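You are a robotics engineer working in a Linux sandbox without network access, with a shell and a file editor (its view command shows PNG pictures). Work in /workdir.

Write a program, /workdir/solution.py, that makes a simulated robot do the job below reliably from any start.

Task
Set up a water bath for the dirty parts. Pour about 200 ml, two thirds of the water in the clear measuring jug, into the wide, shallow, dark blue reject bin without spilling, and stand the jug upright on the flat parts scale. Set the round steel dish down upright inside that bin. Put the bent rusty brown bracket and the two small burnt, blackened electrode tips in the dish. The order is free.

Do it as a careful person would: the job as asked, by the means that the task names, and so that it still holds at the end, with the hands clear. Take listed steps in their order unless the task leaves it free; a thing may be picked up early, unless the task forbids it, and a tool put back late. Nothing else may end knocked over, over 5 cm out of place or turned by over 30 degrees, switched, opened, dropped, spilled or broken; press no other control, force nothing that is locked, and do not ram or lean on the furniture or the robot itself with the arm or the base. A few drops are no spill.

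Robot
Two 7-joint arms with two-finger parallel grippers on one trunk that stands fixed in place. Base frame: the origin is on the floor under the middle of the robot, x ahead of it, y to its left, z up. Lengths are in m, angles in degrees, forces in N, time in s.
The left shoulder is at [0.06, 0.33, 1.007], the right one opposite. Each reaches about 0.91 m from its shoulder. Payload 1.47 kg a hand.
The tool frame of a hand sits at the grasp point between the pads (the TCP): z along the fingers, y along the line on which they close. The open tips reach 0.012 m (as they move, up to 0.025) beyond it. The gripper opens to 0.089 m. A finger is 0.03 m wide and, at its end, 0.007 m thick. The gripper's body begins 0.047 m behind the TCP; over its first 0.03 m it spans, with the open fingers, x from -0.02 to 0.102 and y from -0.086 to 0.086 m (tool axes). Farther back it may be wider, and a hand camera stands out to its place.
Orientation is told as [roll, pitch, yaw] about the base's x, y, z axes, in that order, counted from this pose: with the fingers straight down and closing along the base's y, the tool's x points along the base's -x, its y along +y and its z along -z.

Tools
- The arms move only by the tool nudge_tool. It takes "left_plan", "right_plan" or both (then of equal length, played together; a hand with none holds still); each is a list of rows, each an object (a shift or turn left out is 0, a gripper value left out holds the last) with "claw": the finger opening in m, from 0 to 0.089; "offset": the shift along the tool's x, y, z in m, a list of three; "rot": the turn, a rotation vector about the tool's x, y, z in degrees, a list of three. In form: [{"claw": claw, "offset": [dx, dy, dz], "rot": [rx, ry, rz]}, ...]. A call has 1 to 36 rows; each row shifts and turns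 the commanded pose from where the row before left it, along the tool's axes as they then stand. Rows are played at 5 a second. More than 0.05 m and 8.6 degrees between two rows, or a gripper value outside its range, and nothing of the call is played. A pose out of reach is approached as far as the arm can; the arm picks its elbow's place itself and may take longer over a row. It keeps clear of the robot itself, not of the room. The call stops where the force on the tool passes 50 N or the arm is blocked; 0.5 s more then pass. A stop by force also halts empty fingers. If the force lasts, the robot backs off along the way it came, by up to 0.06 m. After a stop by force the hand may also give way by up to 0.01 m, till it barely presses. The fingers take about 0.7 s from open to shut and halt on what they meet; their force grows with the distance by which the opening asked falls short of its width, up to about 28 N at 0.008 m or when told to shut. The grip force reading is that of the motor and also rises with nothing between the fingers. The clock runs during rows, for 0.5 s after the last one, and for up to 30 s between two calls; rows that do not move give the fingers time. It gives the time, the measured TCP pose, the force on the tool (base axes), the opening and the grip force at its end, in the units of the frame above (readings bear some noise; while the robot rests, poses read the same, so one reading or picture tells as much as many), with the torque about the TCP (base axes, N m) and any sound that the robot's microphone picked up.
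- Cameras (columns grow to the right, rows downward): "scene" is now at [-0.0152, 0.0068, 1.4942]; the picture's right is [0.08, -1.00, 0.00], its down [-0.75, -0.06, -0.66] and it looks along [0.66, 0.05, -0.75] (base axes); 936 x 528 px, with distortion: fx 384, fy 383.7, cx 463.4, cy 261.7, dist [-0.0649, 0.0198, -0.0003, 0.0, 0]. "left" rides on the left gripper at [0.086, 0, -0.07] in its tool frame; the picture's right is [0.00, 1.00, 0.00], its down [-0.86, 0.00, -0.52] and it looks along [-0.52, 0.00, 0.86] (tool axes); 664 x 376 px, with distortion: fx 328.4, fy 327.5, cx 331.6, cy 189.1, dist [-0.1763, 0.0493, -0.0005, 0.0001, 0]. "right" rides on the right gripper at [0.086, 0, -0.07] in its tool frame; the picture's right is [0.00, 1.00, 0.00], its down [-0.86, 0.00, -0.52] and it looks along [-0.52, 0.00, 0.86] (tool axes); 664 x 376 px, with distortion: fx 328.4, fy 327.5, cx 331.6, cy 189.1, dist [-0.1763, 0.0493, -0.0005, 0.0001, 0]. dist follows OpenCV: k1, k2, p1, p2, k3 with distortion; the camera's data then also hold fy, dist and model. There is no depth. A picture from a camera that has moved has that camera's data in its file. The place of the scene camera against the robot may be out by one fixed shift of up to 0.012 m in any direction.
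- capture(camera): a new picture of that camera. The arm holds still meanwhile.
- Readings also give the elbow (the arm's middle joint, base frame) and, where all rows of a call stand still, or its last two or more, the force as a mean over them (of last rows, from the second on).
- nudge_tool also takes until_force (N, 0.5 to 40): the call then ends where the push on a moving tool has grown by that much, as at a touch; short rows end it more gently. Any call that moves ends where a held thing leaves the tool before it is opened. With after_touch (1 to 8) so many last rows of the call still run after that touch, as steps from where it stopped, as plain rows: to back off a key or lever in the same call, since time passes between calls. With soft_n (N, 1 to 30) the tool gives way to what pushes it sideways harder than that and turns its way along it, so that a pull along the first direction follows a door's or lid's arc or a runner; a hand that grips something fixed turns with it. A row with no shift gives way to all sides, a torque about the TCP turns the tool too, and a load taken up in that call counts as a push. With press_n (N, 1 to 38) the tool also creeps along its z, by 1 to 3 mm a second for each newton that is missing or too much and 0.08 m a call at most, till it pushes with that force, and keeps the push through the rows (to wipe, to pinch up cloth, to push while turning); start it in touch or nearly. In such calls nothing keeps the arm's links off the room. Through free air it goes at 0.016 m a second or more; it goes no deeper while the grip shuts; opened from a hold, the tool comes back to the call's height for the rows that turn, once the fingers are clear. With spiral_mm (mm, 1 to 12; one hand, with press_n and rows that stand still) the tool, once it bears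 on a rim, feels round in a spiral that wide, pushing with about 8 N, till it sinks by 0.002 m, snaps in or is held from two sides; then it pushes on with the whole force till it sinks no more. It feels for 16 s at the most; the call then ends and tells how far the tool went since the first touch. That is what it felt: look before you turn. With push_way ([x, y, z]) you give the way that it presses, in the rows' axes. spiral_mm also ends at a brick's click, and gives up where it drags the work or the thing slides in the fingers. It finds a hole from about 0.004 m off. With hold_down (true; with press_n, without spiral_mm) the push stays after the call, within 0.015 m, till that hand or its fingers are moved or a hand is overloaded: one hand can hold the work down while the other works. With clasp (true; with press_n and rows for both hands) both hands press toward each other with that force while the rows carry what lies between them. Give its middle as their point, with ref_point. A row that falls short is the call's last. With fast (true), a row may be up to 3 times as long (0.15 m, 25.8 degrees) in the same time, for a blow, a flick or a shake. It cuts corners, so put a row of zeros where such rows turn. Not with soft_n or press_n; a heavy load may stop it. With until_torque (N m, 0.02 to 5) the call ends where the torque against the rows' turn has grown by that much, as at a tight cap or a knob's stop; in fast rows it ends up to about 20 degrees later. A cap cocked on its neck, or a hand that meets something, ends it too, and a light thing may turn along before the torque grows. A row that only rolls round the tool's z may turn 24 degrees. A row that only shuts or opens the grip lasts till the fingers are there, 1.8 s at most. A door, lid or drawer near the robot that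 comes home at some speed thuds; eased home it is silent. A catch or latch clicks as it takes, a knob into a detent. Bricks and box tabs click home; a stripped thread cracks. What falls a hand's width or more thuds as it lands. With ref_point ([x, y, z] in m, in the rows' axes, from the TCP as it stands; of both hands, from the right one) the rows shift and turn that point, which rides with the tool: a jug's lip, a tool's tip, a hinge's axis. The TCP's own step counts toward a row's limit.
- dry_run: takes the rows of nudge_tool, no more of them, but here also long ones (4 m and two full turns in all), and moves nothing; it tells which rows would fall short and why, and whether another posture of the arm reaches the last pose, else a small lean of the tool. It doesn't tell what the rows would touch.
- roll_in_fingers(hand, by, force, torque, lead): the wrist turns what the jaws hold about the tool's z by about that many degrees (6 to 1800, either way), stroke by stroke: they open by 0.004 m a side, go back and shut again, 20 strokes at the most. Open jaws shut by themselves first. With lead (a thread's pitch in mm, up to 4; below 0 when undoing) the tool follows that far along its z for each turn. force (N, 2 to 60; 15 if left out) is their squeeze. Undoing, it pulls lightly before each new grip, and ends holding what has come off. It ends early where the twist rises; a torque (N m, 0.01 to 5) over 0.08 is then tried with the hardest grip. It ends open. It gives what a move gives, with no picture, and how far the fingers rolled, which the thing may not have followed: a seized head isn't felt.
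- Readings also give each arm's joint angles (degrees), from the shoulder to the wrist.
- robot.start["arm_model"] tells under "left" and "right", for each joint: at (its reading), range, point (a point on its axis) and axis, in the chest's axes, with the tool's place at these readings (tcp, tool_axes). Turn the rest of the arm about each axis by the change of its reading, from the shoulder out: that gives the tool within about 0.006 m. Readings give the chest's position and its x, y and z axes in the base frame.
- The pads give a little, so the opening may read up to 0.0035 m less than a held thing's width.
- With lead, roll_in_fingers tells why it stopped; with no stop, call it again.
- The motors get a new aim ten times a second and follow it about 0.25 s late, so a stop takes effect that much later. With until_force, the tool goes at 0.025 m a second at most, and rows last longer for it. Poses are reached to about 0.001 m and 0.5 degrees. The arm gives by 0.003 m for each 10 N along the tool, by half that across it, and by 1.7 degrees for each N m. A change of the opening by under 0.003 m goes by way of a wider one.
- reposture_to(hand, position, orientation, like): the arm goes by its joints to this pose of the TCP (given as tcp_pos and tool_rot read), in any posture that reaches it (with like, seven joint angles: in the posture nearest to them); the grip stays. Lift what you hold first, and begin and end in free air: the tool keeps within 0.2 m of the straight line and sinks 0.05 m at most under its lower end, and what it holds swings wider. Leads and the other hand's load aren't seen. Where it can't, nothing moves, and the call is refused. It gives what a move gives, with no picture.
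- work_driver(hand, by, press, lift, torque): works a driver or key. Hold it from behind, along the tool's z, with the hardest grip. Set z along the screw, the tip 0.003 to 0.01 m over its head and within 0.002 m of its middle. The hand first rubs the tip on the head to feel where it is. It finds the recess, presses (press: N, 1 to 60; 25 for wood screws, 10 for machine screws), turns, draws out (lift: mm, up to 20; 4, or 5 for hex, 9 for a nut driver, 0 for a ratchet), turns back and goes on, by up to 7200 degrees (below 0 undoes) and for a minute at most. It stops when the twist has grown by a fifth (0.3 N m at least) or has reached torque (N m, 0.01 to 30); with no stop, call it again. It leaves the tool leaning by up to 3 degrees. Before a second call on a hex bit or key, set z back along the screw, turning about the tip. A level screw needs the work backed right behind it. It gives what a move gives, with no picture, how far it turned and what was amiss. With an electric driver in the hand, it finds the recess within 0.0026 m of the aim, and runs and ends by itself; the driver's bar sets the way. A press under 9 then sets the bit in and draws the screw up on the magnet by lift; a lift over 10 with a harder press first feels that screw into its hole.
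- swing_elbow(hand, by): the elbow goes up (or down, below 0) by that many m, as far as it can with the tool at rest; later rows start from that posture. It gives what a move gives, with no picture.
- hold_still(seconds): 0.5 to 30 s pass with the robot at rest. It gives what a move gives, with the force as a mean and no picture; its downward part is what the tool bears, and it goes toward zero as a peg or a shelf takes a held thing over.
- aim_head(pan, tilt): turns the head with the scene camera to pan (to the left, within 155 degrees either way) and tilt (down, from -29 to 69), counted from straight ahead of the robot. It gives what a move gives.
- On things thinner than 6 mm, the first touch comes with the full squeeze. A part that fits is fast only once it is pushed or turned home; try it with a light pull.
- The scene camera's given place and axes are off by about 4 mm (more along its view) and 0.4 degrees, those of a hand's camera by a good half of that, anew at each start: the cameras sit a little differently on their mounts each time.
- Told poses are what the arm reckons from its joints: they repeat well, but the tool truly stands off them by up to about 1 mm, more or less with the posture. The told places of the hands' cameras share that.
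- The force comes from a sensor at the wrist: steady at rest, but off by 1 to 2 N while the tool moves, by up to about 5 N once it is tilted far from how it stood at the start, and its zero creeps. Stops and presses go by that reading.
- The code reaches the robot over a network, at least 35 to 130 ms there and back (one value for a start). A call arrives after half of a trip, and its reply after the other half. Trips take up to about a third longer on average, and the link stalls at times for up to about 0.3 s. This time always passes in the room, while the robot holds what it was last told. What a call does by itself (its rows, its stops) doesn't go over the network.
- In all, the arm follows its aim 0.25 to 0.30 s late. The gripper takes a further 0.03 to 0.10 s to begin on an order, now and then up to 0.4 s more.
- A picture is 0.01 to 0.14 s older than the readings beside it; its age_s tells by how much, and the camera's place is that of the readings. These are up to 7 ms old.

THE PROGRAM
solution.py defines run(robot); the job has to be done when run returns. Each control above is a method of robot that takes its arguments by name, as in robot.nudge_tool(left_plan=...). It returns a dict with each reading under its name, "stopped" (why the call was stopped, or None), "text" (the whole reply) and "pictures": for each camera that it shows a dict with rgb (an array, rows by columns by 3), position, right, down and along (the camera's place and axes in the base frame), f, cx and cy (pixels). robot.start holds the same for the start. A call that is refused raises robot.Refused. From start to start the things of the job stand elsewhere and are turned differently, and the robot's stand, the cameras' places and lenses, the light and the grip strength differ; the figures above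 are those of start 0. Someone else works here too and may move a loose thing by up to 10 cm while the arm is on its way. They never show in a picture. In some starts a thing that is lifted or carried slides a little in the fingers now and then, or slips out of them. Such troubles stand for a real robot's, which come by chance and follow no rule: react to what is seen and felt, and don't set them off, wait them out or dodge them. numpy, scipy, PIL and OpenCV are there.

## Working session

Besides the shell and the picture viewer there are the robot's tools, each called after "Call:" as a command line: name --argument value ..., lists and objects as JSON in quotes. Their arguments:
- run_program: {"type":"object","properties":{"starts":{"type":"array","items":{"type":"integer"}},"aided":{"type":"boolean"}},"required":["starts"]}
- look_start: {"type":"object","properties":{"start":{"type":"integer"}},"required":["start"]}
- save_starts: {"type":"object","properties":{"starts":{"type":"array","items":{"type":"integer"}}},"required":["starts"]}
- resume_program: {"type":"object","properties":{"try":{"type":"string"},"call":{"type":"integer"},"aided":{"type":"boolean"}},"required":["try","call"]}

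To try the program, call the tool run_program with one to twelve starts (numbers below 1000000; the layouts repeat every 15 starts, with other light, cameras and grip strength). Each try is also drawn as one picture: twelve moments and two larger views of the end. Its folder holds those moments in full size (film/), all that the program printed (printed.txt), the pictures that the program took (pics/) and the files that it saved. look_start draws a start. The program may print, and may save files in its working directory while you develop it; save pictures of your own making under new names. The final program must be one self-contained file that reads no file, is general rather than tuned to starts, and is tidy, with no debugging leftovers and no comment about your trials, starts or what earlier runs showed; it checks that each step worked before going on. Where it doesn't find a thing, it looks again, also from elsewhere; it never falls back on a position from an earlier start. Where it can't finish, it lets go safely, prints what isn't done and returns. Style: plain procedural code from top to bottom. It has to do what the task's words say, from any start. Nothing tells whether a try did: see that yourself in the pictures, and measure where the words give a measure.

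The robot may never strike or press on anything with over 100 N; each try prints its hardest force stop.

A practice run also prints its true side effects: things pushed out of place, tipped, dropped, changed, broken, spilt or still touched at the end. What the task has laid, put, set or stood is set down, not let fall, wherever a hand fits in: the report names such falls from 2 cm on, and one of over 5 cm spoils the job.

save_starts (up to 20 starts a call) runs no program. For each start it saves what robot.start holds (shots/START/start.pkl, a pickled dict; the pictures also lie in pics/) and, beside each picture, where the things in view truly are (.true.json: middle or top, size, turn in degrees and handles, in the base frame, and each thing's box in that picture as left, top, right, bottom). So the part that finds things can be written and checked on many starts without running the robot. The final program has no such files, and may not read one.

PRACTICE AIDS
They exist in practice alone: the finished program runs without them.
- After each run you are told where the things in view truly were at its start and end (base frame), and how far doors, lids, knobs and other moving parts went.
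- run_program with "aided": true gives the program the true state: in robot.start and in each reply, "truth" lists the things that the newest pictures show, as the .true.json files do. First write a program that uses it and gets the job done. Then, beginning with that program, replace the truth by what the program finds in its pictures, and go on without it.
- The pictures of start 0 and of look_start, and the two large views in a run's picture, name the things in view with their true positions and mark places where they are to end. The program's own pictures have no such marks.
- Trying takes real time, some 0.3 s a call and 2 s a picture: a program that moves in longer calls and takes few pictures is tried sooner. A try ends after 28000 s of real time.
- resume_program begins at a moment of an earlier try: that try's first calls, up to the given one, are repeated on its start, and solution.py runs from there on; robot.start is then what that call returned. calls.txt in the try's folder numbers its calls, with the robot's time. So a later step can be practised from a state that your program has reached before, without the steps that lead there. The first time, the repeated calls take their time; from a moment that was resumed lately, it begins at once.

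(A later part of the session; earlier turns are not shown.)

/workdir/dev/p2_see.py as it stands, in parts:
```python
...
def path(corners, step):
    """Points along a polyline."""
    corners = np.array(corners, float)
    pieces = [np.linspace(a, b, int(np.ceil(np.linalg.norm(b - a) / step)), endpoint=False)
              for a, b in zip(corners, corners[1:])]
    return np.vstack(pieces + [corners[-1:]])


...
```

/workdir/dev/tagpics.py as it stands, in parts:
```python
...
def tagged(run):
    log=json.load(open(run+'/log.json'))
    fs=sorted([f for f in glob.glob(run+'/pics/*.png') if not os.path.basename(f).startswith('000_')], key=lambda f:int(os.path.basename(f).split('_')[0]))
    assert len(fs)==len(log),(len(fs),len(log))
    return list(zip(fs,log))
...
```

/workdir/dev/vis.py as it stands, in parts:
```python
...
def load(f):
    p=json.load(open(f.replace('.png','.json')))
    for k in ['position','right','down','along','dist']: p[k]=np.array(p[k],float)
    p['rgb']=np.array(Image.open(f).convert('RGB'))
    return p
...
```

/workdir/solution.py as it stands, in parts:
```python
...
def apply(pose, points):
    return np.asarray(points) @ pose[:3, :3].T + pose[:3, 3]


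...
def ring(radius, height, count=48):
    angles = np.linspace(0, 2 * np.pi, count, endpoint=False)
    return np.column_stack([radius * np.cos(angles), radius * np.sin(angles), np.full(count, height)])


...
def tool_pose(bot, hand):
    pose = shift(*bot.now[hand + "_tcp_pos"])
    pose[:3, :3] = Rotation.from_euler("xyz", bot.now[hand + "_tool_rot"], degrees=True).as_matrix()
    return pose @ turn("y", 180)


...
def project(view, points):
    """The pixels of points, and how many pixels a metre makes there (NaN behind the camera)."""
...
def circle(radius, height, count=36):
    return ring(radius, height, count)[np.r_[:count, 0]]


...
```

View /workdir/runs/033_start129/film.png

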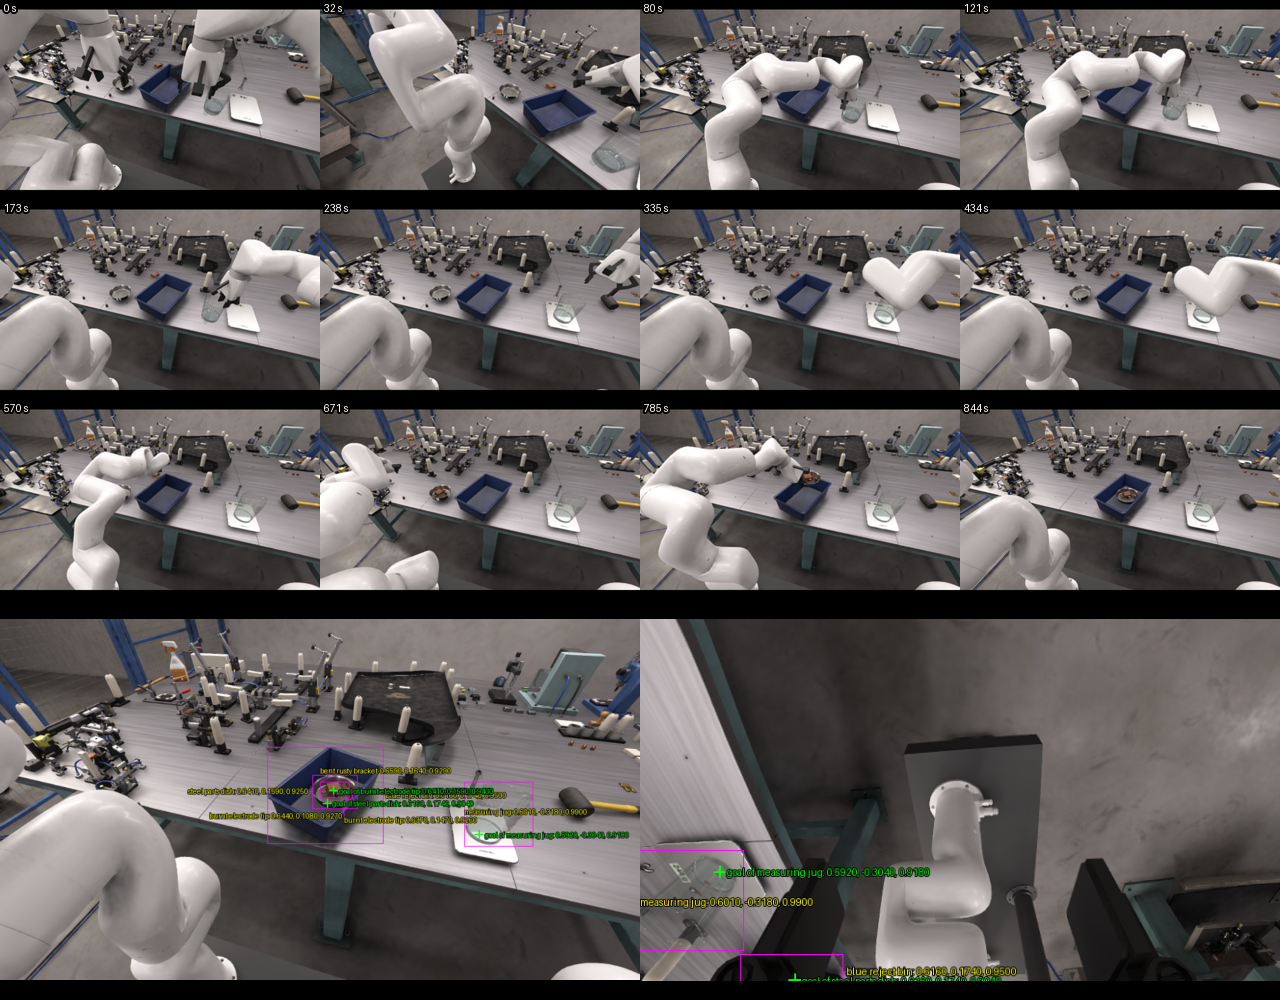

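View /workdir/runs/033_start134/film.png

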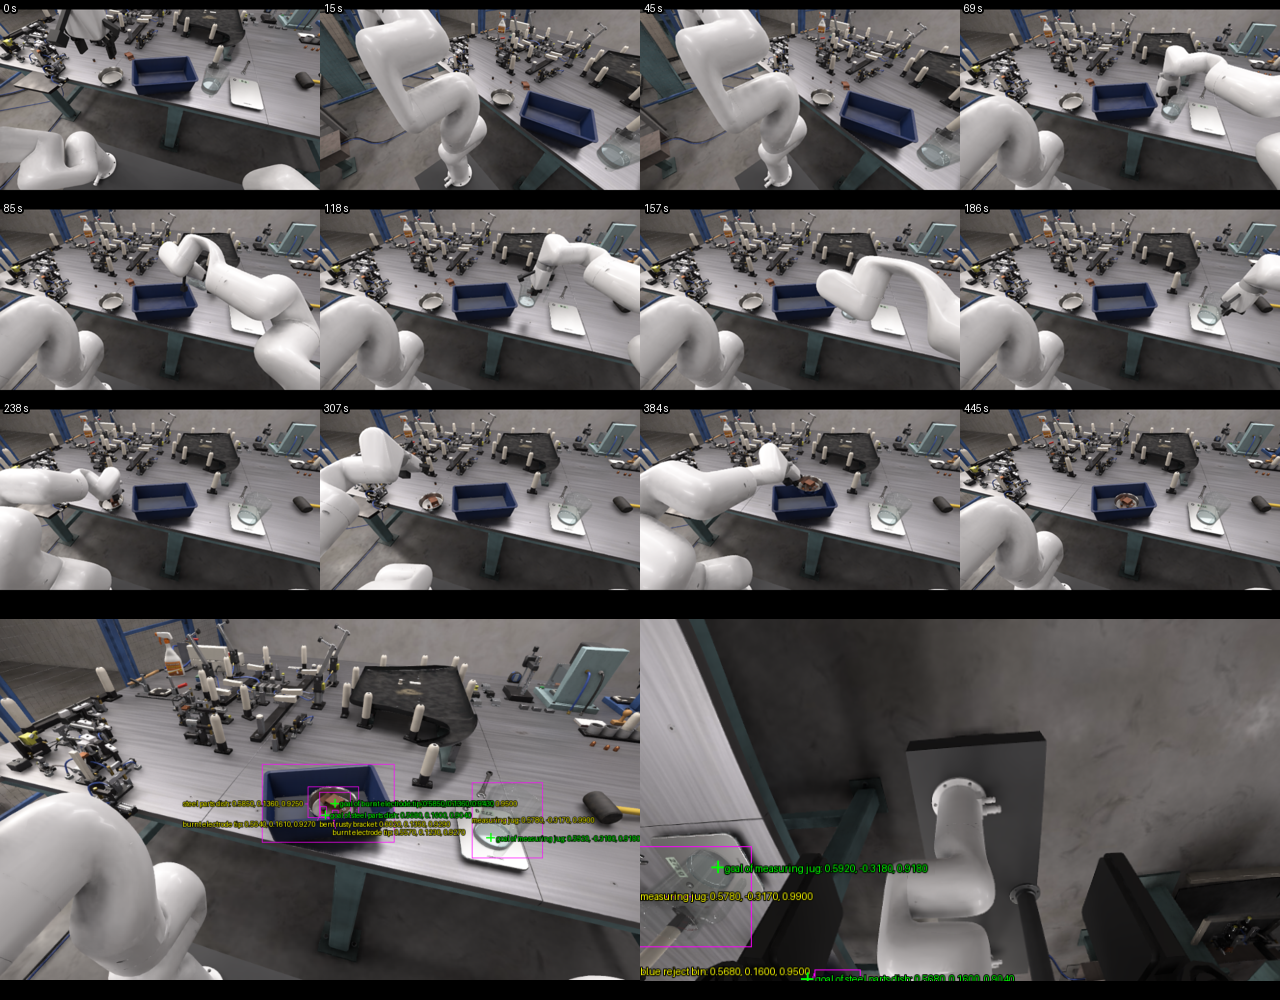

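```bash
cd /workdir && cat runs/033_start129/pics/010_*.json | head -50; sed -n 95,260p runs/033_start129/calls.txt | awk '{printf "%s:%s:%s  ", $1,$2,$4} END{print ""}' | fold -w 200
cat > /workdir/dev/displays.py <<'E'
import sys, glob, json, numpy as np, cv2
from PIL import Image, ImageDraw
sys.path.insert(0,'/workdir')
pans={127:(0.592,-0.544,90),128:(0.556,-0.53,90),129:(0.592,-0.304,90),130:(0.542,-0.635,90),131:(0.624,-0.53,90),132:(0.642,-0.259,90),133:(0.542,-0.541,90),134:(0.592,-0.318,90),135:(0.642,-0.5,90),136:(0.783,0.124,135),137:(0.642,-0.43,90),138:(0.642,-0.561,90)}
W=Image.new('RGB',(4*320,3*200))
for n,(s,(px,py,yaw)) in enumerate(pans.items()):
    a=np.radians(yaw-90); ex=np.array([np.cos(a),np.sin(a),0]); ey=np.array([-np.sin(a),np.cos(a),0])
    c=np.array([px,py,0.918])+0.105*ex
    best=None
    for f in sorted(glob.glob(f'/workdir/runs/033_start{s}/pics/*.json')):
        if 'scene' in f or 'true' in f: continue
        j=json.load(open(f)); P=np.array(j['position']); A=np.column_stack([j['right'],j['down'],j['along']])
        l=(c-P)@A
        if 0.2<l[2]<0.42 and abs(l[0]/l[2])<0.5 and abs(l[1]/l[2])<0.4: best=(f,j,P,A)
    f,j,P,A=best
    x,y=np.mgrid[-0.03:0.03:0.0003,-0.048:0.048:0.0003]
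    l=(c+x[...,None]*ex+y[...,None]*ey-P)@A; u=l[...,:2]/l[...,2:]; r=(u**2).sum(-1,keepdims=True); d=j['dist']
    u=u*(1+r*(d[0]+r*d[1]))*[j['f'],j['fy']]+[j['cx'],j['cy']]
    im=np.array(Image.open(f.replace('.json','.png')).convert('RGB'))
    o=Image.fromarray(cv2.remap(im,np.float32(u),None,cv2.INTER_CUBIC)); ImageDraw.Draw(o).text((4,4),f"{s} {f.split('/')[-1]}",fill=(255,0,0))
    W.paste(o,(n%4*320,n//4*200))
W.save('/workdir/m.png')
E
python /workdir/dev/displays.py
```

```text
95:185.4:nudge_tool  96:187.7:nudge_tool  97:188.7:nudge_tool  98:190.7:nudge_tool  99:192.3:nudge_tool  100:195.4:reposture_to  101:196.7:nudge_tool  102:196.7:capture  103:198.4:nudge_tool  104:199.
3:reposture_to  105:200.3:nudge_tool  106:200.4:capture  107:202.1:nudge_tool  108:204.6:reposture_to  109:206.1:nudge_tool  110:206.2:capture  111:208.4:reposture_to  112:209.4:nudge_tool  113:209.5:
capture  114:211.1:nudge_tool  115:212.7:reposture_to  116:214.5:reposture_to  117:215.7:nudge_tool  118:215.8:capture  119:217.4:nudge_tool  120:220.1:reposture_to  121:222.7:reposture_to  122:223.8:
nudge_tool  123:223.9:capture  124:232.5:nudge_tool  125:237.8:reposture_to  126:239.0:nudge_tool  127:239.1:capture  128:240.8:hold_still  129:240.8:capture  130:244.4:nudge_tool  131:245.6:nudge_too
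l  132:246.7:aim_head  133:246.7:capture  134:248.2:nudge_tool  135:271.4:nudge_tool  136:283.6:nudge_tool  137:283.8:capture  138:284.9:aim_head  139:285.0:capture  140:286.9:hold_still  141:294.7:nu
dge_tool  142:299.3:nudge_tool  143:301.1:nudge_tool  144:302.1:nudge_tool  145:304.1:nudge_tool  146:305.6:nudge_tool  147:309.2:reposture_to  148:310.6:nudge_tool  149:310.7:capture  150:312.3:nudge
_tool  151:313.3:reposture_to  152:314.3:nudge_tool  153:314.3:capture  154:315.9:nudge_tool  155:317.7:reposture_to  156:318.5:nudge_tool  157:318.6:capture  158:320.8:reposture_to  159:321.8:nudge_t
ool  160:321.8:capture  161:323.4:nudge_tool  162:325.1:reposture_to  163:326.9:reposture_to  164:328.1:nudge_tool  165:328.1:capture  166:329.9:nudge_tool  167:332.5:reposture_to  168:335.2:reposture
_to  169:336.4:nudge_tool  170:336.6:capture  171:343.9:nudge_tool  172:346.6:reposture_to  173:347.8:nudge_tool  174:347.9:capture  175:349.5:hold_still  176:349.6:capture  177:353.1:nudge_tool  178:
354.3:nudge_tool  179:355.4:aim_head  180:355.5:capture  181:356.9:nudge_tool  182:365.4:nudge_tool  183:365.4:capture  184:366.6:aim_head  185:366.6:capture  186:371.9:nudge_tool  187:378.7:nudge_too
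l  188:383.2:hold_still  189:389.8:nudge_tool  190:395.5:nudge_tool  191:395.5:capture  192:396.5:nudge_tool  193:398.6:nudge_tool  194:399.8:nudge_tool  195:401.8:nudge_tool  196:403.2:nudge_tool  19
7:406.6:reposture_to  198:407.7:nudge_tool  199:407.8:capture  200:409.4:nudge_tool  201:410.4:reposture_to  202:411.4:nudge_tool  203:411.4:capture  204:413.0:nudge_tool  205:415.4:reposture_to  206:
417.0:nudge_tool  207:417.1:capture  208:419.3:reposture_to  209:420.3:nudge_tool  210:420.3:capture  211:421.9:nudge_tool  212:423.6:reposture_to  213:425.4:reposture_to  214:426.6:nudge_tool  215:42
6.6:capture  216:428.2:nudge_tool  217:430.9:reposture_to  218:433.5:reposture_to  219:434.7:nudge_tool  220:434.8:capture  221:441.1:nudge_tool  222:442.6:reposture_to  223:443.8:nudge_tool  224:443.
9:capture  225:447.4:nudge_tool  226:448.6:nudge_tool  227:449.7:aim_head  228:449.7:capture  229:451.2:nudge_tool  230:457.2:nudge_tool  231:457.3:capture  232:458.4:aim_head  233:458.5:capture  234:
463.7:nudge_tool  235:470.3:nudge_tool  236:474.9:hold_still  237:481.7:nudge_tool  238:486.9:nudge_tool  239:486.9:capture  240:487.9:nudge_tool  241:490.1:nudge_tool  242:491.3:nudge_tool  243:493.3
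:nudge_tool  244:494.7:nudge_tool  245:496.2:reposture_to  246:497.4:nudge_tool  247:497.4:capture  248:499.0:nudge_tool  249:502.0:reposture_to  250:502.8:nudge_tool  251:505.3:reposture_to  252:506.
5:nudge_tool  253:507.5:nudge_tool  254:507.6:capture  255:509.3:nudge_tool  256:511.0:reposture_to  257:513.0:nudge_tool  258:516.1:nudge_tool  259:516.2:capture  260:518.1:nudge_tool  cat: 'runs/033_start129/pics/010_*.json': No such file or directory
```

View /workdir/m.png

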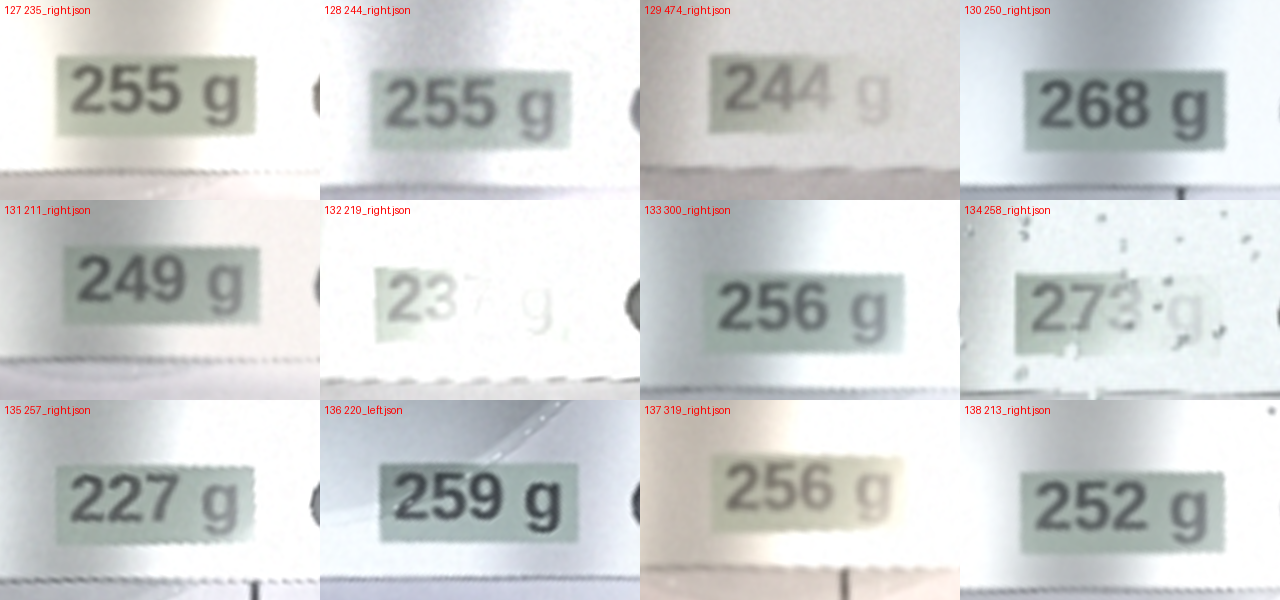

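```bash
cd /workdir && ls runs/033_start129/pics | grep png | tr '\n' ' '; cat dev/tagpics.py; sed -n 1,96p runs/033_start129/calls.txt | awk '{printf "%s:%s:%s  ", $1,$2,$4} END{print ""}' | fold -w 200
```

```text
000_left.png 000_right.png 000_scene.png 007_scene.png 009_scene.png 011_scene.png 015_right.png 020_right.png 023_right.png 029_right.png 035_right.png 044_left.png 046_left.png 051_scene.png 055_left.png 057_scene.png 078_right.png 082_right.png 086_right.png 091_right.png 097_right.png 103_right.png 106_right.png 110_scene.png 113_right.png 122_right.png 127_right.png 131_right.png 134_right.png 140_right.png 146_right.png 151_right.png 153_right.png 157_scene.png 162_right.png 164_scene.png 175_right.png 179_right.png 184_right.png 187_right.png 192_right.png 198_right.png 202_right.png 204_right.png 209_scene.png 212_right.png 214_scene.png 221_right.png 229_right.png 234_right.png 238_right.png 241_right.png 246_right.png 252_right.png 256_right.png 260_scene.png 263_right.png 265_scene.png 272_right.png 280_right.png 287_left.png 293_left.png 298_left.png 310_left.png 315_left.png 320_left.png 325_left.png 332_left.png 337_left.png 342_left.png 351_left.png 356_left.png 360_left.png 366_left.png 370_left.png 379_left.png 384_left.png 388_left.png 394_left.png 398_left.png 407_left.png 412_left.png 416_left.png 421_left.png 423_left.png 425_left.png 436_left.png 440_left.png 445_left.png 450_left.png 452_left.png 459_scene.png 468_left.png 474_right.png 481_left.png 487_left.png 492_left.png 497_left.png import json,glob,sys,os
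def tagged(run):
    log=json.load(open(run+'/log.json'))
    fs=sorted([f for f in glob.glob(run+'/pics/*.png') if not os.path.basename(f).startswith('000_')], key=lambda f:int(os.path.basename(f).split('_')[0]))
    assert len(fs)==len(log),(len(fs),len(log))
    return list(zip(fs,log))
if __name__=='__main__':
    for f,l in tagged(sys.argv[1]):
        if any(l['tag'].startswith(t) for t in sys.argv[2:]): print(f)
1:3.8:reposture_to  2:4.6:nudge_tool  3:8.1:reposture_to  4:8.9:nudge_tool  5:10.5:aim_head  6:10.5:capture  7:12.2:aim_head  8:12.2:capture  9:13.8:aim_head  10:14.0:capture  11:26.4:reposture_to  12
:27.4:nudge_tool  13:27.5:capture  14:29.1:nudge_tool  15:30.8:reposture_to  16:31.6:nudge_tool  17:31.7:capture  18:34.0:reposture_to  19:35.0:nudge_tool  20:35.0:capture  21:36.6:nudge_tool  22:38.2
:reposture_to  23:40.1:reposture_to  24:41.3:nudge_tool  25:41.3:capture  26:43.0:nudge_tool  27:45.6:reposture_to  28:48.3:reposture_to  29:49.5:nudge_tool  30:49.5:capture  31:60.5:nudge_tool  32:64
.2:reposture_to  33:65.0:nudge_tool  34:69.1:reposture_to  35:70.5:nudge_tool  36:71.9:nudge_tool  37:72.0:capture  38:73.7:hold_still  39:73.8:capture  40:77.5:nudge_tool  41:78.7:nudge_tool  42:80.1
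:aim_head  43:80.2:capture  44:81.7:nudge_tool  45:87.7:nudge_tool  46:87.7:capture  47:88.9:aim_head  48:89.0:capture  49:94.3:nudge_tool  50:101.0:nudge_tool  51:105.5:hold_still  52:112.2:nudge_too
l  53:113.8:hold_still  54:120.8:nudge_tool  55:122.9:nudge_tool  56:124.1:nudge_tool  57:126.1:nudge_tool  58:128.4:nudge_tool  59:133.4:reposture_to  60:134.8:nudge_tool  61:137.5:reposture_to  62:1
38.6:nudge_tool  63:138.7:capture  64:140.3:nudge_tool  65:141.9:reposture_to  66:142.7:nudge_tool  67:142.8:capture  68:145.2:reposture_to  69:146.1:nudge_tool  70:146.2:capture  71:147.8:nudge_tool 
 72:149.4:reposture_to  73:151.2:reposture_to  74:152.4:nudge_tool  75:152.5:capture  76:154.2:nudge_tool  77:156.8:reposture_to  78:159.5:reposture_to  79:160.7:nudge_tool  80:160.7:capture  81:163.9
:nudge_tool  82:168.5:reposture_to  83:169.7:nudge_tool  84:171.1:nudge_tool  85:171.2:capture  86:172.9:hold_still  87:173.0:capture  88:176.6:nudge_tool  89:177.8:nudge_tool  90:178.9:aim_head  91:1
79.0:capture  92:180.5:nudge_tool  93:184.3:nudge_tool  94:184.4:capture  95:185.4:nudge_tool  96:187.7:nudge_tool  
```

```bash
cd /workdir && python - <<'E'
from PIL import Image, ImageDraw
fs=["033_start134/pics/258_right.png","033_start135/pics/257_right.png","033_start132/pics/219_right.png","033_start130/pics/250_right.png","033_start129/pics/122_right.png","033_start129/pics/229_right.png"]
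W=Image.new('RGB',(664*2,376*3))
for k,f in enumerate(fs):
    im=Image.open('runs/'+f).convert('RGB'); ImageDraw.Draw(im).text((4,4),f,fill=(255,0,0)); W.paste(im,(k%2*664,k//2*376))
W.save('m.png')
E
```

```text
(no output)
```

View /workdir/m.png

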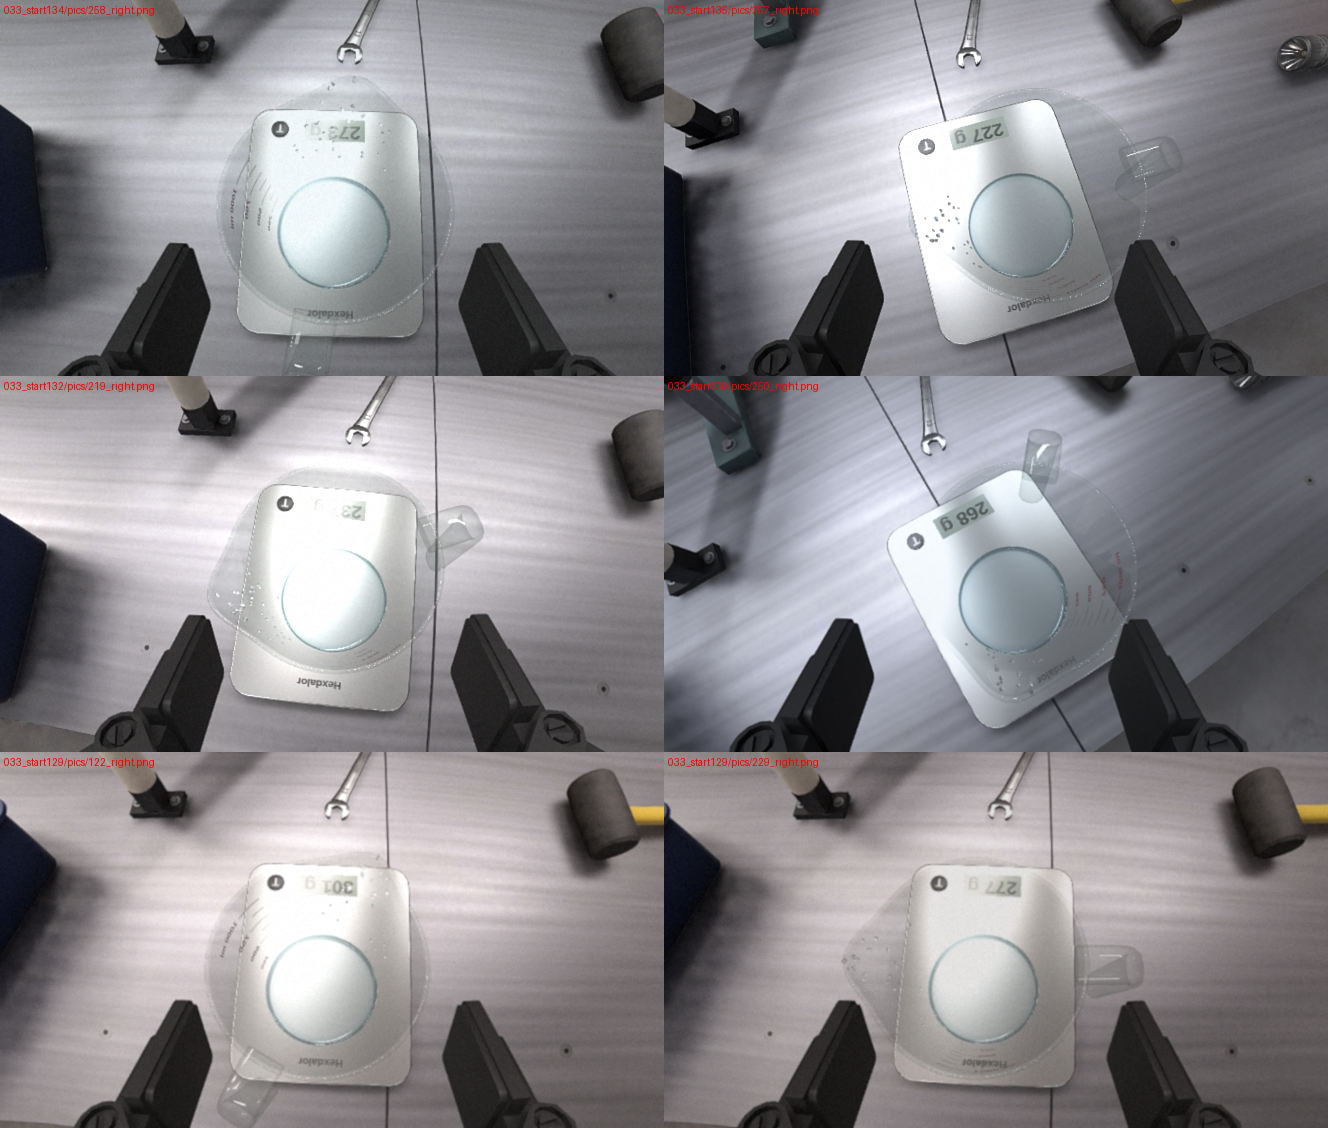

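```bash
cd /workdir && cat dev/p9_debug.py; for r in runs/032_start* runs/022_start* runs/023_start*; do echo $r $(grep -i "display\|water" $r/trace.txt 2>/dev/null | cut -c1-100 | tr '\n' '|' | cut -c1-260); done
```

```text
# ---------------------------------------------------------------- DEBUG TAIL (development only)
import json, time, traceback, sys as _sys
_NAMES = {"bin": "blue reject bin", "jug": "measuring jug", "dish": "steel parts dish", "bracket": "bent rusty bracket",
          "tip": "burnt electrode tip", "scale": "parts scale pan"}
_LOG, _S = [], SimpleNamespace(bot=None, truth=None, fits=None)
np.set_printoptions(precision=3, suppress=True, linewidth=200)
def _true(truth, kind):
    out = []
    for t in truth or []:
        if t["name"] == _NAMES[kind]:
            c, yaw = np.array(t.get("centre", t.get("top")), float), t["yaw"]
            if kind == "jug": c[:2] -= 0.016 * heading(yaw)
            if kind == "bin": yaw += 90
            if kind == "scale": yaw -= 90; c[:2] += 0.018 * heading(yaw)
            out.append((np.r_[c[:2], yaw], t.get("foot_top_z", [0.9])[0] - 0.9, t.get("tilt", 0)))
    return out
def _t(*a):
    with open("trace.txt", "a") as f: print(f"{_S.bot.now['clock']:6.1f}", *a, file=f)
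def _err(kind, place):
    c = _true(_S.truth, kind)
    if not c: return ""
    p = min(c, key=lambda p: apart(p[0], place))
    y = f" yaw {wrap(place[2] - p[0][2], 180 if kind in ('bin', 'bracket') else 360):.0f}" if kind not in ("tip", "dish") else ""
    return f"err {1000 * apart(p[0], place):.0f}mm{y}" + (f" TILT {p[2]}" if p[2] > 4 else "")
def look(bot, camera):
    _S.bot = bot
    r = bot.robot.capture(camera=camera)
    _S.truth = r.get("truth")
    tag = _sys._getframe(1).f_code.co_name + "<" + _sys._getframe(2).f_code.co_name
    _LOG.append(dict(camera=camera, tag=tag, truth=r.get("truth"), water=bot.water, load=bot.load.name if bot.load else None, grip=bot.load.grip.tolist() if bot.load else None,
                     now={k: v for k, v in bot.now.items() if k.startswith(HANDS) or k == "clock"}))
    json.dump(_LOG, open("log.json", "w"))
    view = develop(bot, camera, r["pictures"][camera]); carve(bot, view)
    bot.views = bot.views[:3] + bot.views[3:][-40:] + [view]
    _t(f"look #{len(_LOG) - 1} {camera} {tag}")
    return bot.views[-1]
def _wrap(name, after):
    inner = globals()[name]
    def outer(*a, **k):
        t = time.process_time()
        r = inner(*a, **k)
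        after(r, time.process_time() - t, *a, **k)
        return r
    outer.__name__ = name
    globals()[name] = outer
_wrap("search", lambda r, t, *a, **k: setattr(_S, "fits", r))
_wrap("doubted", lambda r, t, *a, **k: setattr(_S, "fits", r))
def _refind(r, t, bot, name, views, *a, **k):
    th = bot.things[name]
    _t(f"   refind {name} {r} {th.place} on {th.on} {_err(th.kind, th.place)} | " + " ".join(f"{s:.2f}@{1000 * apart(p, th.place):.0f}" for s, p in _S.fits[:4]), f"{t:.1f}s")
_wrap("refind", _refind)
_wrap("survey", lambda r, t, bot: [_t(f"   survey {n} {th.place}", f"{t:.1f}s") for n, th in bot.things.items()])
_wrap("find_handle", lambda r, t, bot, hand: _t("   handle", bot.things["jug"].place, _err("jug", bot.things["jug"].place)))
_wrap("fit_bracket", lambda r, t, *a: _t("   TILT %.2f" % r[0], r[1][:3, 3], "x", r[1][:3, 0], "z", r[1][:3, 2], f"{t:.1f}s"))
_wrap("places_in_dish", lambda r, t, bot, kind, view, count: _t(f"   in dish {kind} {len(r)}/{count}", [np.round(p[:2] - bot.things["dish"].place[:2], 3).tolist() for p in r], " ".join(f"{s:.2f}" for s, p in _S.fits[:4]), f"{t:.1f}s"))
_wrap("read_display", lambda r, t, *a: _t("   DISPLAY", r))
_wrap("chosen", lambda r, t, plan, aim: aim == "get a close view" or _t(f"   plan {aim}: cost {plan[0]:.2f}"))
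def _state(bot, hand):
    T = tool_pose(bot, hand)
    return f"tcp {T[:3, 3]} z {T[:3, 2].round(2)} gap {finger_gap(bot, hand)} F {bot.now[hand + '_ft_force']} q {np.round(joints(bot, hand)).astype(int).tolist()}"
_wrap("grasp", lambda r, t, bot, hand, name, *a: _t(f"   GRASPED {name}", _state(bot, hand)))
def _move(r, t, bot, hand, poses, **k):
    _S.bot = bot
    if not r or k.get("touch"): _t(f"   move {(bot.now['stopped'] or '').split(': ')[-1][:45]} off {(tool_pose(bot, hand)[:3, 3] - poses[-1][:3, 3]).round(4)}", _state(bot, hand))
_wrap("move", _move)
_wrap("swing", lambda r, t, bot, hand, pose, angles, *a: unlike(tool_pose(bot, hand), pose) < 0.01 or _t("   SWING off", bot.now["stopped"], _state(bot, hand)))
def _lay(r, t, bot, hand):
    if r[1]:
        kind = KINDS[bot.load.name]
        pts = np.vstack([apply(np.linalg.inv(bot.load.grip), outline(kind)), hand_points(finger_gap(bot, hand) + RELEASE[kind])])
        _t(f"   lay free {r[1][1][1]} room {clearance(obstacles(bot), apply(r[1][0], pts)):.4f} carry {apply(r[1][1][0][1], pts)[:, 2].min() - BENCH:.3f} tilt {np.degrees(np.arccos(min(1, (r[1][0] @ np.linalg.inv(bot.load.grip))[2, 2]))):.0f} {t:.1f}s")
_wrap("plan_lay", _lay)
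_carry_jug = carry_jug
def carry_jug(bot, poses, free):
    _t(f"   carry jug free {free} height {poses[1][2, 3] - BENCH:.3f} to {place_of(poses[-1])}")
    return _carry_jug(bot, poses, free)
_wrap("plan_part_grip", lambda r, t, bot, hand, name: r[1] and _t(f"   grip opening {r[1][1]:.3f} clutter {clutter(bot, apply(footing(bot.things[name]) @ r[1][0], hand_points(r[1][1]))):.2f} {t:.1f}s"))
_wrap("achieve", lambda r, t, bot, check, act, *n: _t(f"== {act.__name__} {n} {r}"))
_wrap("set_fingers", lambda r, t, bot, hand, gap: gap or _t("   shut", finger_gap(bot, hand)))
_let_go = let_go
def let_go(bot):
    _t("!! TROUBLE", repr(_sys.exc_info()[1])[:300])
    _let_go(bot)
_run = run
def run(robot):
    try: _run(robot)
    except Exception: print(traceback.format_exc()[-1200:])
    print("clock", _S.bot.now["clock"], "pictures", len(_LOG), "water", _S.bot.water)
runs/032_start115 128.8 DISPLAY 318| 216.6 DISPLAY 253| 429.9 DISPLAY 253|
runs/032_start116 112.7 DISPLAY 252| 312.1 DISPLAY 252|
runs/032_start117 122.1 DISPLAY 250| 332.8 DISPLAY 250|
runs/032_start118 117.8 DISPLAY 261| 442.8 DISPLAY 261|
runs/032_start119 126.1 DISPLAY 252| 344.1 DISPLAY 252|
runs/032_start120 115.7 DISPLAY 250| 319.8 DISPLAY 250|
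runs/032_start121 117.8 DISPLAY 255| 319.1 DISPLAY 255|
runs/032_start122 127.4 DISPLAY 253| 416.4 DISPLAY 253|
runs/032_start123 119.2 DISPLAY 250| 329.3 DISPLAY 250|
runs/032_start124 181.6 DISPLAY 253| 383.4 DISPLAY 253|
runs/032_start125 119.6 DISPLAY 250| 328.3 DISPLAY 250|
runs/032_start126 122.5 DISPLAY 253| 325.2 DISPLAY 253|
runs/022_start105 123.5 DISPLAY 282| 190.1 DISPLAY 282| 278.3 DISPLAY 249| 485.1 DISPLAY 249|
runs/022_start106 137.2 DISPLAY 262| 434.8 DISPLAY 262|
runs/022_start107 123.6 DISPLAY 260| 357.4 DISPLAY 260|
runs/022_start108 117.9 DISPLAY 254| 342.7 DISPLAY 254|
runs/022_start109 117.3 DISPLAY 255| 354.7 DISPLAY 255|
runs/022_start110 123.5 DISPLAY 253| 356.3 DISPLAY 253|
runs/022_start111 126.4 DISPLAY 256| 375.2 DISPLAY 256|
runs/022_start112 123.1 DISPLAY 265| 475.0 DISPLAY 265|
runs/022_start114 198.1 DISPLAY 264| 490.1 DISPLAY 264|
runs/023_start106 128.3 DISPLAY 253| 351.4 DISPLAY 253|
runs/023_start112 118.1 DISPLAY 288| 212.8 DISPLAY 247| 478.1 DISPLAY 247|
```

```bash
cd /workdir && grep -n "" runs/032_start115/trace.txt | sed -n 1,90p | cut -c1-220; ls runs/032_start115
```

```text
1:  10.1 look #0 scene look_around<survey
2:  11.9 look #1 scene look_around<survey
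3:  13.6 look #2 scene look_around<survey
4:  13.6    survey bin [ 0.508 -0.144 13.875] 12.2s
5:  13.6    survey scale [ 0.552 -0.642  0.   ] 12.2s
6:  13.6    survey jug [ 0.604 -0.408  0.   ] 12.2s
7:  13.6    survey dish [0.526 0.118 0.   ] 12.2s
8:  13.6    survey bracket [  0.784   0.158 162.5  ] 12.2s
9:  13.6    survey first tip [0.525 0.453 0.   ] 12.2s
10:  13.6    survey second tip [0.604 0.317 0.   ] 12.2s
11:  13.6 == survey () True
12:  28.9 look #3 right view_from<close_in
13:  28.9    refind scale True [ 0.557 -0.635  0.   ] on bench  | 0.63@0 0.34@2 0.26@67 0.18@93 0.1s
14:  33.0 look #4 right view_from<close_in
15:  33.0    refind bin True [ 0.514 -0.142 15.   ] on bench  | 0.90@0 0.67@1 0.66@41 0.57@26 0.1s
16:  35.7 look #5 right view_from<close_in
17:  35.7    refind jug True [ 0.604 -0.403  0.   ] on bench  | 0.68@0 0.20@12 0.15@21 0.14@24 0.0s
18:  41.8 look #6 right view_from<find_handle
19:  41.8    refind jug True [ 0.605 -0.402  0.   ] on bench  | 0.66@0 0.21@12 0.21@13 0.18@17 0.0s
20:  41.8    refind jug True [ 0.605 -0.402  0.   ] on bench  | 0.65@0 0.65@0 0.65@0 0.65@0 0.1s
21:  49.9 look #7 right view_from<find_handle
22:  49.9    refind jug True [ 0.603 -0.403  0.   ] on bench  | 0.61@0 0.22@13 0.16@26 0.16@27 0.0s
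23:  49.9    refind jug True [ 0.604 -0.403  0.   ] on bench  | 0.63@0 0.63@0 0.63@0 0.63@0 0.1s
24:  49.9    handle [  0.604  -0.403 152.   ] 
25:  49.9    plan take the jug: cost 1.33
26:  66.2    move  off [0. 0. 0.] tcp [ 0.562 -0.441  1.084] z [ 0.05  0.05 -1.  ] gap 0.036 F [-0.3, 0.0, 0.1] q [-14, 5, 0, 92, 3, 81, -146]
27:  66.2 look #8 right grasp<outer
28:  66.2    refind jug True [  0.608  -0.401 152.   ] on bench  | 0.58@0 0.42@3 0.42@3 0.42@3 0.0s
29:  68.0 look #9 right grasp<outer
30:  68.0    refind jug True [  0.609  -0.402 152.   ] on bench  | 0.56@0 0.54@1 0.54@1 0.54@1 0.0s
31:  71.6    move  off [ 0.001 -0.     0.   ] tcp [ 0.567 -0.441  1.019] z [ 0.05  0.05 -1.  ] gap 0.036 F [-0.2, 0.1, -0.2] q [-14, 6, 0, 102, 4, 70, -147]
32:  72.7    shut 0.0056
33:  72.7    GRASPED jug tcp [ 0.567 -0.44   1.019] z [ 0.05  0.05 -1.  ] gap 0.0056 F [0.1, 0.2, -0.1] q [-14, 6, 0, 102, 4, 70, -146]
34:  74.5 look #10 scene check_bin<serve_jug
35:  74.5    refind bin True [ 0.508 -0.144 13.5  ] on bench  | 0.83@0 0.72@7 0.67@22 0.64@32 0.1s
36:  76.0    plan pour into the bin: cost 0.90
37:  76.0    carry jug free True height 0.025 to [  0.568  -0.345 -75.   ]
38:  87.9 look #11 right carry_jug<carry_jug
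39:  89.1 look #12 scene check_bin<pour
40:  89.1    refind bin True [ 0.508 -0.144 13.875] on bench  | 0.83@0 0.72@6 0.67@21 0.64@32 0.1s
41: 112.0    plan reach the scale: cost 0.13
42: 112.0    carry jug free True height 0.026 to [  0.539  -0.635 -35.   ]
43: 117.2 look #13 right carry_jug<carry_jug
44: 117.2    refind scale True [ 0.558 -0.635  0.75 ] on bench  | 0.58@0 0.39@105 0.32@51 0.17@97 0.1s
45: 120.5    move the force on the tool changed by as much as w off [0.001 0.    0.014] tcp [ 0.586 -0.602  1.043] z [-0.06 -0.04 -1.  ] gap 0.0048 F [-0.1, -0.4, -1.9] q [-20, 26, -8, 70, 0, 86, 28]
46: 128.8 look #14 right view_from<jug_is_served
47: 128.8    refind scale True [ 0.557 -0.636  0.   ] on bench  | 0.62@0 0.29@9 0.20@137 0.19@129 0.1s
48: 128.8    DISPLAY 318
49: 128.8    refind jug True [  0.533  -0.627 -36.05 ] on scale  | 0.58@0 0.20@10 0.19@17 0.16@12 0.0s
50: 132.3 look #15 right view_from<close_in
51: 132.3    refind scale True [ 0.558 -0.635  0.   ] on bench  | 0.64@0 0.36@1 0.28@37 0.14@50 0.1s
52: 136.6 look #16 right view_from<close_in
53: 136.6    refind bin True [ 0.512 -0.142 14.625] on bench  | 0.90@0 0.67@2 0.52@71 0.47@83 0.1s
54: 139.8 look #17 right view_from<close_in
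55: 139.8    refind jug True [  0.534  -0.627 -36.05 ] on scale  | 0.66@0 0.21@13 0.17@15 0.17@16 0.0s
56: 145.8 look #18 right view_from<find_handle
57: 145.8    refind jug True [  0.536  -0.627 -36.05 ] on scale  | 0.46@0 0.14@57 0.12@22 0.10@77 0.0s
58: 145.8    refind jug True [  0.535  -0.627 -36.05 ] on scale  | 0.56@0 0.56@0 0.56@0 0.56@0 0.1s
59: 153.8 look #19 right view_from<find_handle
60: 153.8    refind jug True [  0.534  -0.627 -36.05 ] on scale  | 0.62@0 0.13@107 0.11@54 0.11@69 0.0s
61: 153.8    refind jug True [  0.535  -0.627 -36.05 ] on scale  | 0.58@0 0.58@0 0.58@0 0.58@0 0.1s
62: 153.8    handle [  0.535  -0.627 312.   ] 
63: 153.8    plan take the jug: cost 0.98
64: 162.8 look #20 right grasp<outer
65: 162.8    refind jug True [  0.534  -0.625 312.   ] on scale  | 0.67@0 0.47@3 0.47@3 0.47@3 0.0s
66: 166.3    move  off [-0. -0.  0.] tcp [ 0.492 -0.663  1.037] z [ 0.05  0.05 -1.  ] gap 0.0352 F [0.0, -0.2, 0.1] q [-36, 13, -4, 90, 5, 77, 7]
67: 167.5    shut 0.006
68: 167.5    GRASPED jug tcp [ 0.492 -0.664  1.037] z [ 0.05  0.05 -1.  ] gap 0.006 F [0.1, -0.2, 0.0] q [-36, 13, -4, 90, 5, 77, 7]
69: 168.5 look #21 scene check_bin<serve_jug
70: 168.5    refind bin True [ 0.509 -0.146 14.25 ] on bench  | 0.85@0 0.69@5 0.62@30 0.61@22 0.1s
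71: 170.0    plan pour into the bin: cost 0.97
72: 170.0    carry jug free True height 0.044 to [  0.604  -0.335 -75.375]
73: 175.8 look #22 right carry_jug<carry_jug
74: 177.0 look #23 scene check_bin<pour
75: 177.0    refind bin True [ 0.509 -0.146 14.25 ] on bench  | 0.86@0 0.69@7 0.62@22 0.61@30 0.1s
76: 200.0    plan reach the scale: cost 0.00
77: 200.0    carry jug free True height 0.025 to [  0.54   -0.635 -75.3  ]
78: 205.5 look #24 right carry_jug<carry_jug
79: 205.5    refind scale True [ 0.559 -0.634  0.75 ] on bench  | 0.64@0 0.26@90 0.23@25 0.20@99 0.1s
80: 208.8    move the force on the tool changed by as much as w off [-0.     0.     0.012] tcp [ 0.484 -0.649  1.041] z [ 0.07  0.01 -1.  ] gap 0.0056 F [0.0, -0.4, -1.7] q [-34, 8, -4, 96, 4, 73, 36]
81: 216.6 look #25 right view_from<jug_is_served
82: 216.6    refind scale True [ 0.557 -0.636  0.   ] on bench  | 0.64@0 0.34@0 0.18@52 0.17@43 0.1s
83: 216.6    DISPLAY 253
84: 216.6    refind jug True [  0.536  -0.638 -76.249] on scale  | 0.65@0 0.11@27 0.11@36 0.11@17 0.0s
85: 216.6 == serve_jug () True
86: 226.8    move  off [ 0.001 -0.    -0.001] tcp [0.465 0.146 1.096] z [ 0.6  -0.27 -0.75] gap 0.0888 F [0.2, -0.3, 0.1] q [24, -35, 1, 145, 1, 28, -1]
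87: 226.8 look #26 left view_from<close_in
88: 226.8    refind dish True [0.526 0.123 0.   ] on bench  | 0.85@0 0.34@21 0.27@17 0.27@32 0.0s
89: 234.7    move  off [0.    0.001 0.   ] tcp [0.705 0.178 1.07 ] z [ 0.7  -0.17 -0.7 ] gap 0.0888 F [0.2, -0.6, 0.3] q [16, 9, -3, 111, 2, 15, -2]
90: 234.7 look #27 left view_from<close_in
calls.txt
film
film.png
log.json
pics
printed.txt
solution.py
trace.txt
```

```bash
cd /workdir; for s in 132 135 130 134; do echo $s; ls runs/033_start$s/pics | grep png | head -22 | tr '\n' ' '; echo; sed -n 28,66p runs/033_start$s/calls.txt | awk '{printf "%s:%s:%s ", $1,$2,substr($4,1,4)} END{print ""}'; done; cat > dev/jugover.py <<'E'
import sys,glob,json,numpy as np,cv2
sys.path.insert(0,'/workdir'); sys.path.insert(0,'/workdir/dev')
from solution import *
from tagpics import tagged
ims=[]
for a in sys.argv[1:]:
    run,ks=a.split(':'); T=tagged('/workdir/runs/'+run)
    for k in ks.split(','):
        f,l=T[int(k)]; j=json.load(open(f.replace('.png','.json')))
        view=SimpleNamespace(position=np.array(j['position']),lens=np.float32(j['dist']),axes=np.column_stack([j['right'],j['down'],j['along']]),focal=np.float32([j['f'],j['fy']]),centre=np.float32([j['cx'],j['cy']]))
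        bot=SimpleNamespace(now=l['now']); P=tool_pose(bot,l['camera'])@np.linalg.inv(np.array(l['grip']))
        im=np.array(Image.open(f).convert('RGB'))
        for pts in (ring(0.048,0.003,40),ring(0.061,0.142,40)):
            for p in project(view,apply(P,pts))[0]:
                if np.isfinite(p).all(): cv2.circle(im,(int(p[0]),int(p[1])),1,(255,0,0),-1)
        cv2.putText(im,a.split(':')[0]+' #'+k,(4,14),0,0.5,(255,0,0)); ims.append(im)
W=np.zeros((376*((len(ims)+1)//2),664*2,3),np.uint8)
for k,i in enumerate(ims): W[k//2*376:k//2*376+376,k%2*664:k%2*664+664]=i
Image.fromarray(W).save('/workdir/m.png')
E
python dev/jugover.py 032_start115:11,13,22,24 032_start116:11,13
```

```text
132
000_left.png 000_right.png 000_scene.png 007_scene.png 009_scene.png 011_scene.png 015_right.png 020_right.png 023_right.png 030_right.png 036_right.png 044_right.png 049_scene.png 053_right.png 055_scene.png 064_right.png 074_right.png 083_left.png 089_left.png 094_left.png 101_left.png 106_left.png 
28:52.4:repo 29:53.7:nudg 30:53.8:capt 31:60.5:nudg 32:62.6:repo 33:64.5:repo 34:65.8:nudg 35:67.3:nudg 36:67.4:capt 37:71.0:nudg 38:72.3:nudg 39:73.8:aim_ 40:73.9:capt 41:75.4:nudg 42:80.2:nudg 43:80.3:capt 44:81.6:aim_ 45:81.7:capt 46:87.1:nudg 47:93.8:nudg 48:98.5:hold 49:105.2:nudg 50:109.7:nudg 51:109.8:capt 52:110.9:nudg 53:113.4:nudg 54:114.7:nudg 55:116.7:nudg 56:118.2:nudg 57:120.1:repo 58:121.4:nudg 59:121.5:capt 60:123.2:nudg 61:126.2:repo 62:127.0:nudg 63:129.6:repo 64:130.8:nudg 65:131.9:nudg 66:132.1:capt 
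135
000_left.png 000_right.png 000_scene.png 007_scene.png 009_scene.png 011_scene.png 015_right.png 020_right.png 023_right.png 029_right.png 036_right.png 044_right.png 049_scene.png 053_right.png 055_scene.png 064_right.png 074_right.png 083_left.png 088_left.png 095_left.png 105_left.png 111_left.png 
28:50.7:repo 29:51.9:nudg 30:52.0:capt 31:56.9:nudg 32:59.2:repo 33:61.4:repo 34:62.7:nudg 35:63.9:nudg 36:64.0:capt 37:67.5:nudg 38:68.8:nudg 39:70.5:aim_ 40:70.6:capt 41:72.1:nudg 42:78.9:nudg 43:79.0:capt 44:80.2:aim_ 45:80.2:capt 46:85.6:nudg 47:92.2:nudg 48:96.8:hold 49:103.5:nudg 50:108.3:nudg 51:108.4:capt 52:109.4:nudg 53:111.6:nudg 54:112.9:nudg 55:114.9:nudg 56:116.4:nudg 57:118.6:repo 58:119.8:nudg 59:119.9:capt 60:121.6:nudg 61:124.2:repo 62:125.0:nudg 63:128.5:repo 64:130.5:nudg 65:131.5:nudg 66:131.6:capt 
130
000_left.png 000_right.png 000_scene.png 007_scene.png 009_scene.png 011_scene.png 015_right.png 020_right.png 023_right.png 029_right.png 035_right.png 042_right.png 044_right.png 049_scene.png 054_right.png 056_scene.png 066_right.png 075_right.png 084_left.png 090_left.png 096_left.png 109_left.png 
28:46.9:repo 29:48.1:nudg 30:48.1:capt 31:53.5:nudg 32:59.0:repo 33:60.1:nudg 34:61.6:nudg 35:61.7:capt 36:63.3:hold 37:63.4:capt 38:66.9:nudg 39:68.0:nudg 40:69.8:aim_ 41:69.9:capt 42:71.3:nudg 43:79.7:nudg 44:83.4:nudg 45:83.4:capt 46:84.6:aim_ 47:84.7:capt 48:90.0:nudg 49:96.5:nudg 50:101.1:hold 51:108.4:nudg 52:114.3:nudg 53:114.4:capt 54:115.3:nudg 55:117.4:nudg 56:118.5:nudg 57:120.5:nudg 58:122.2:nudg 59:124.4:repo 60:125.5:nudg 61:125.6:capt 62:127.2:nudg 63:129.7:repo 64:130.4:nudg 65:133.4:repo 66:134.6:nudg 
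134
000_left.png 000_right.png 000_scene.png 007_scene.png 009_scene.png 011_scene.png 015_right.png 020_right.png 023_right.png 029_right.png 036_right.png 043_right.png 048_scene.png 052_right.png 054_scene.png 063_right.png 077_right.png 082_right.png 085_right.png 091_right.png 097_right.png 103_right.png 
28:50.8:repo 29:52.1:nudg 30:52.2:capt 31:57.1:nudg 32:59.7:repo 33:61.0:nudg 34:62.5:nudg 35:62.6:capt 36:66.1:nudg 37:67.4:nudg 38:68.9:aim_ 39:69.0:capt 40:70.5:nudg 41:78.5:nudg 42:78.6:capt 43:79.8:aim_ 44:79.9:capt 45:85.2:nudg 46:91.8:nudg 47:96.4:hold 48:103.1:nudg 49:108.0:nudg 50:108.1:capt 51:109.8:hold 52:117.7:nudg 53:123.5:nudg 54:125.8:nudg 55:126.8:nudg 56:128.8:nudg 57:130.5:nudg 58:132.7:repo 59:134.3:nudg 60:134.4:capt 61:136.0:nudg 62:138.5:repo 63:140.1:nudg 64:140.2:capt 65:142.2:repo 66:143.2:nudg Traceback (most recent call last):
  File "/workdir/dev/jugover.py", line 11, in <module>
    bot=SimpleNamespace(now=l['now']); P=tool_pose(bot,l['camera'])@np.linalg.inv(np.array(l['grip']))
                                         ~~~~~~~~~^^^^^^^^^^^^^^^^^
  File "/workdir/solution.py", line 157, in tool_pose
    pose = shift(*bot.now[hand + "_tcp_pos"])
                  ~~~~~~~^^^^^^^^^^^^^^^^^^^
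KeyError: 'scene_tcp_pos'
```

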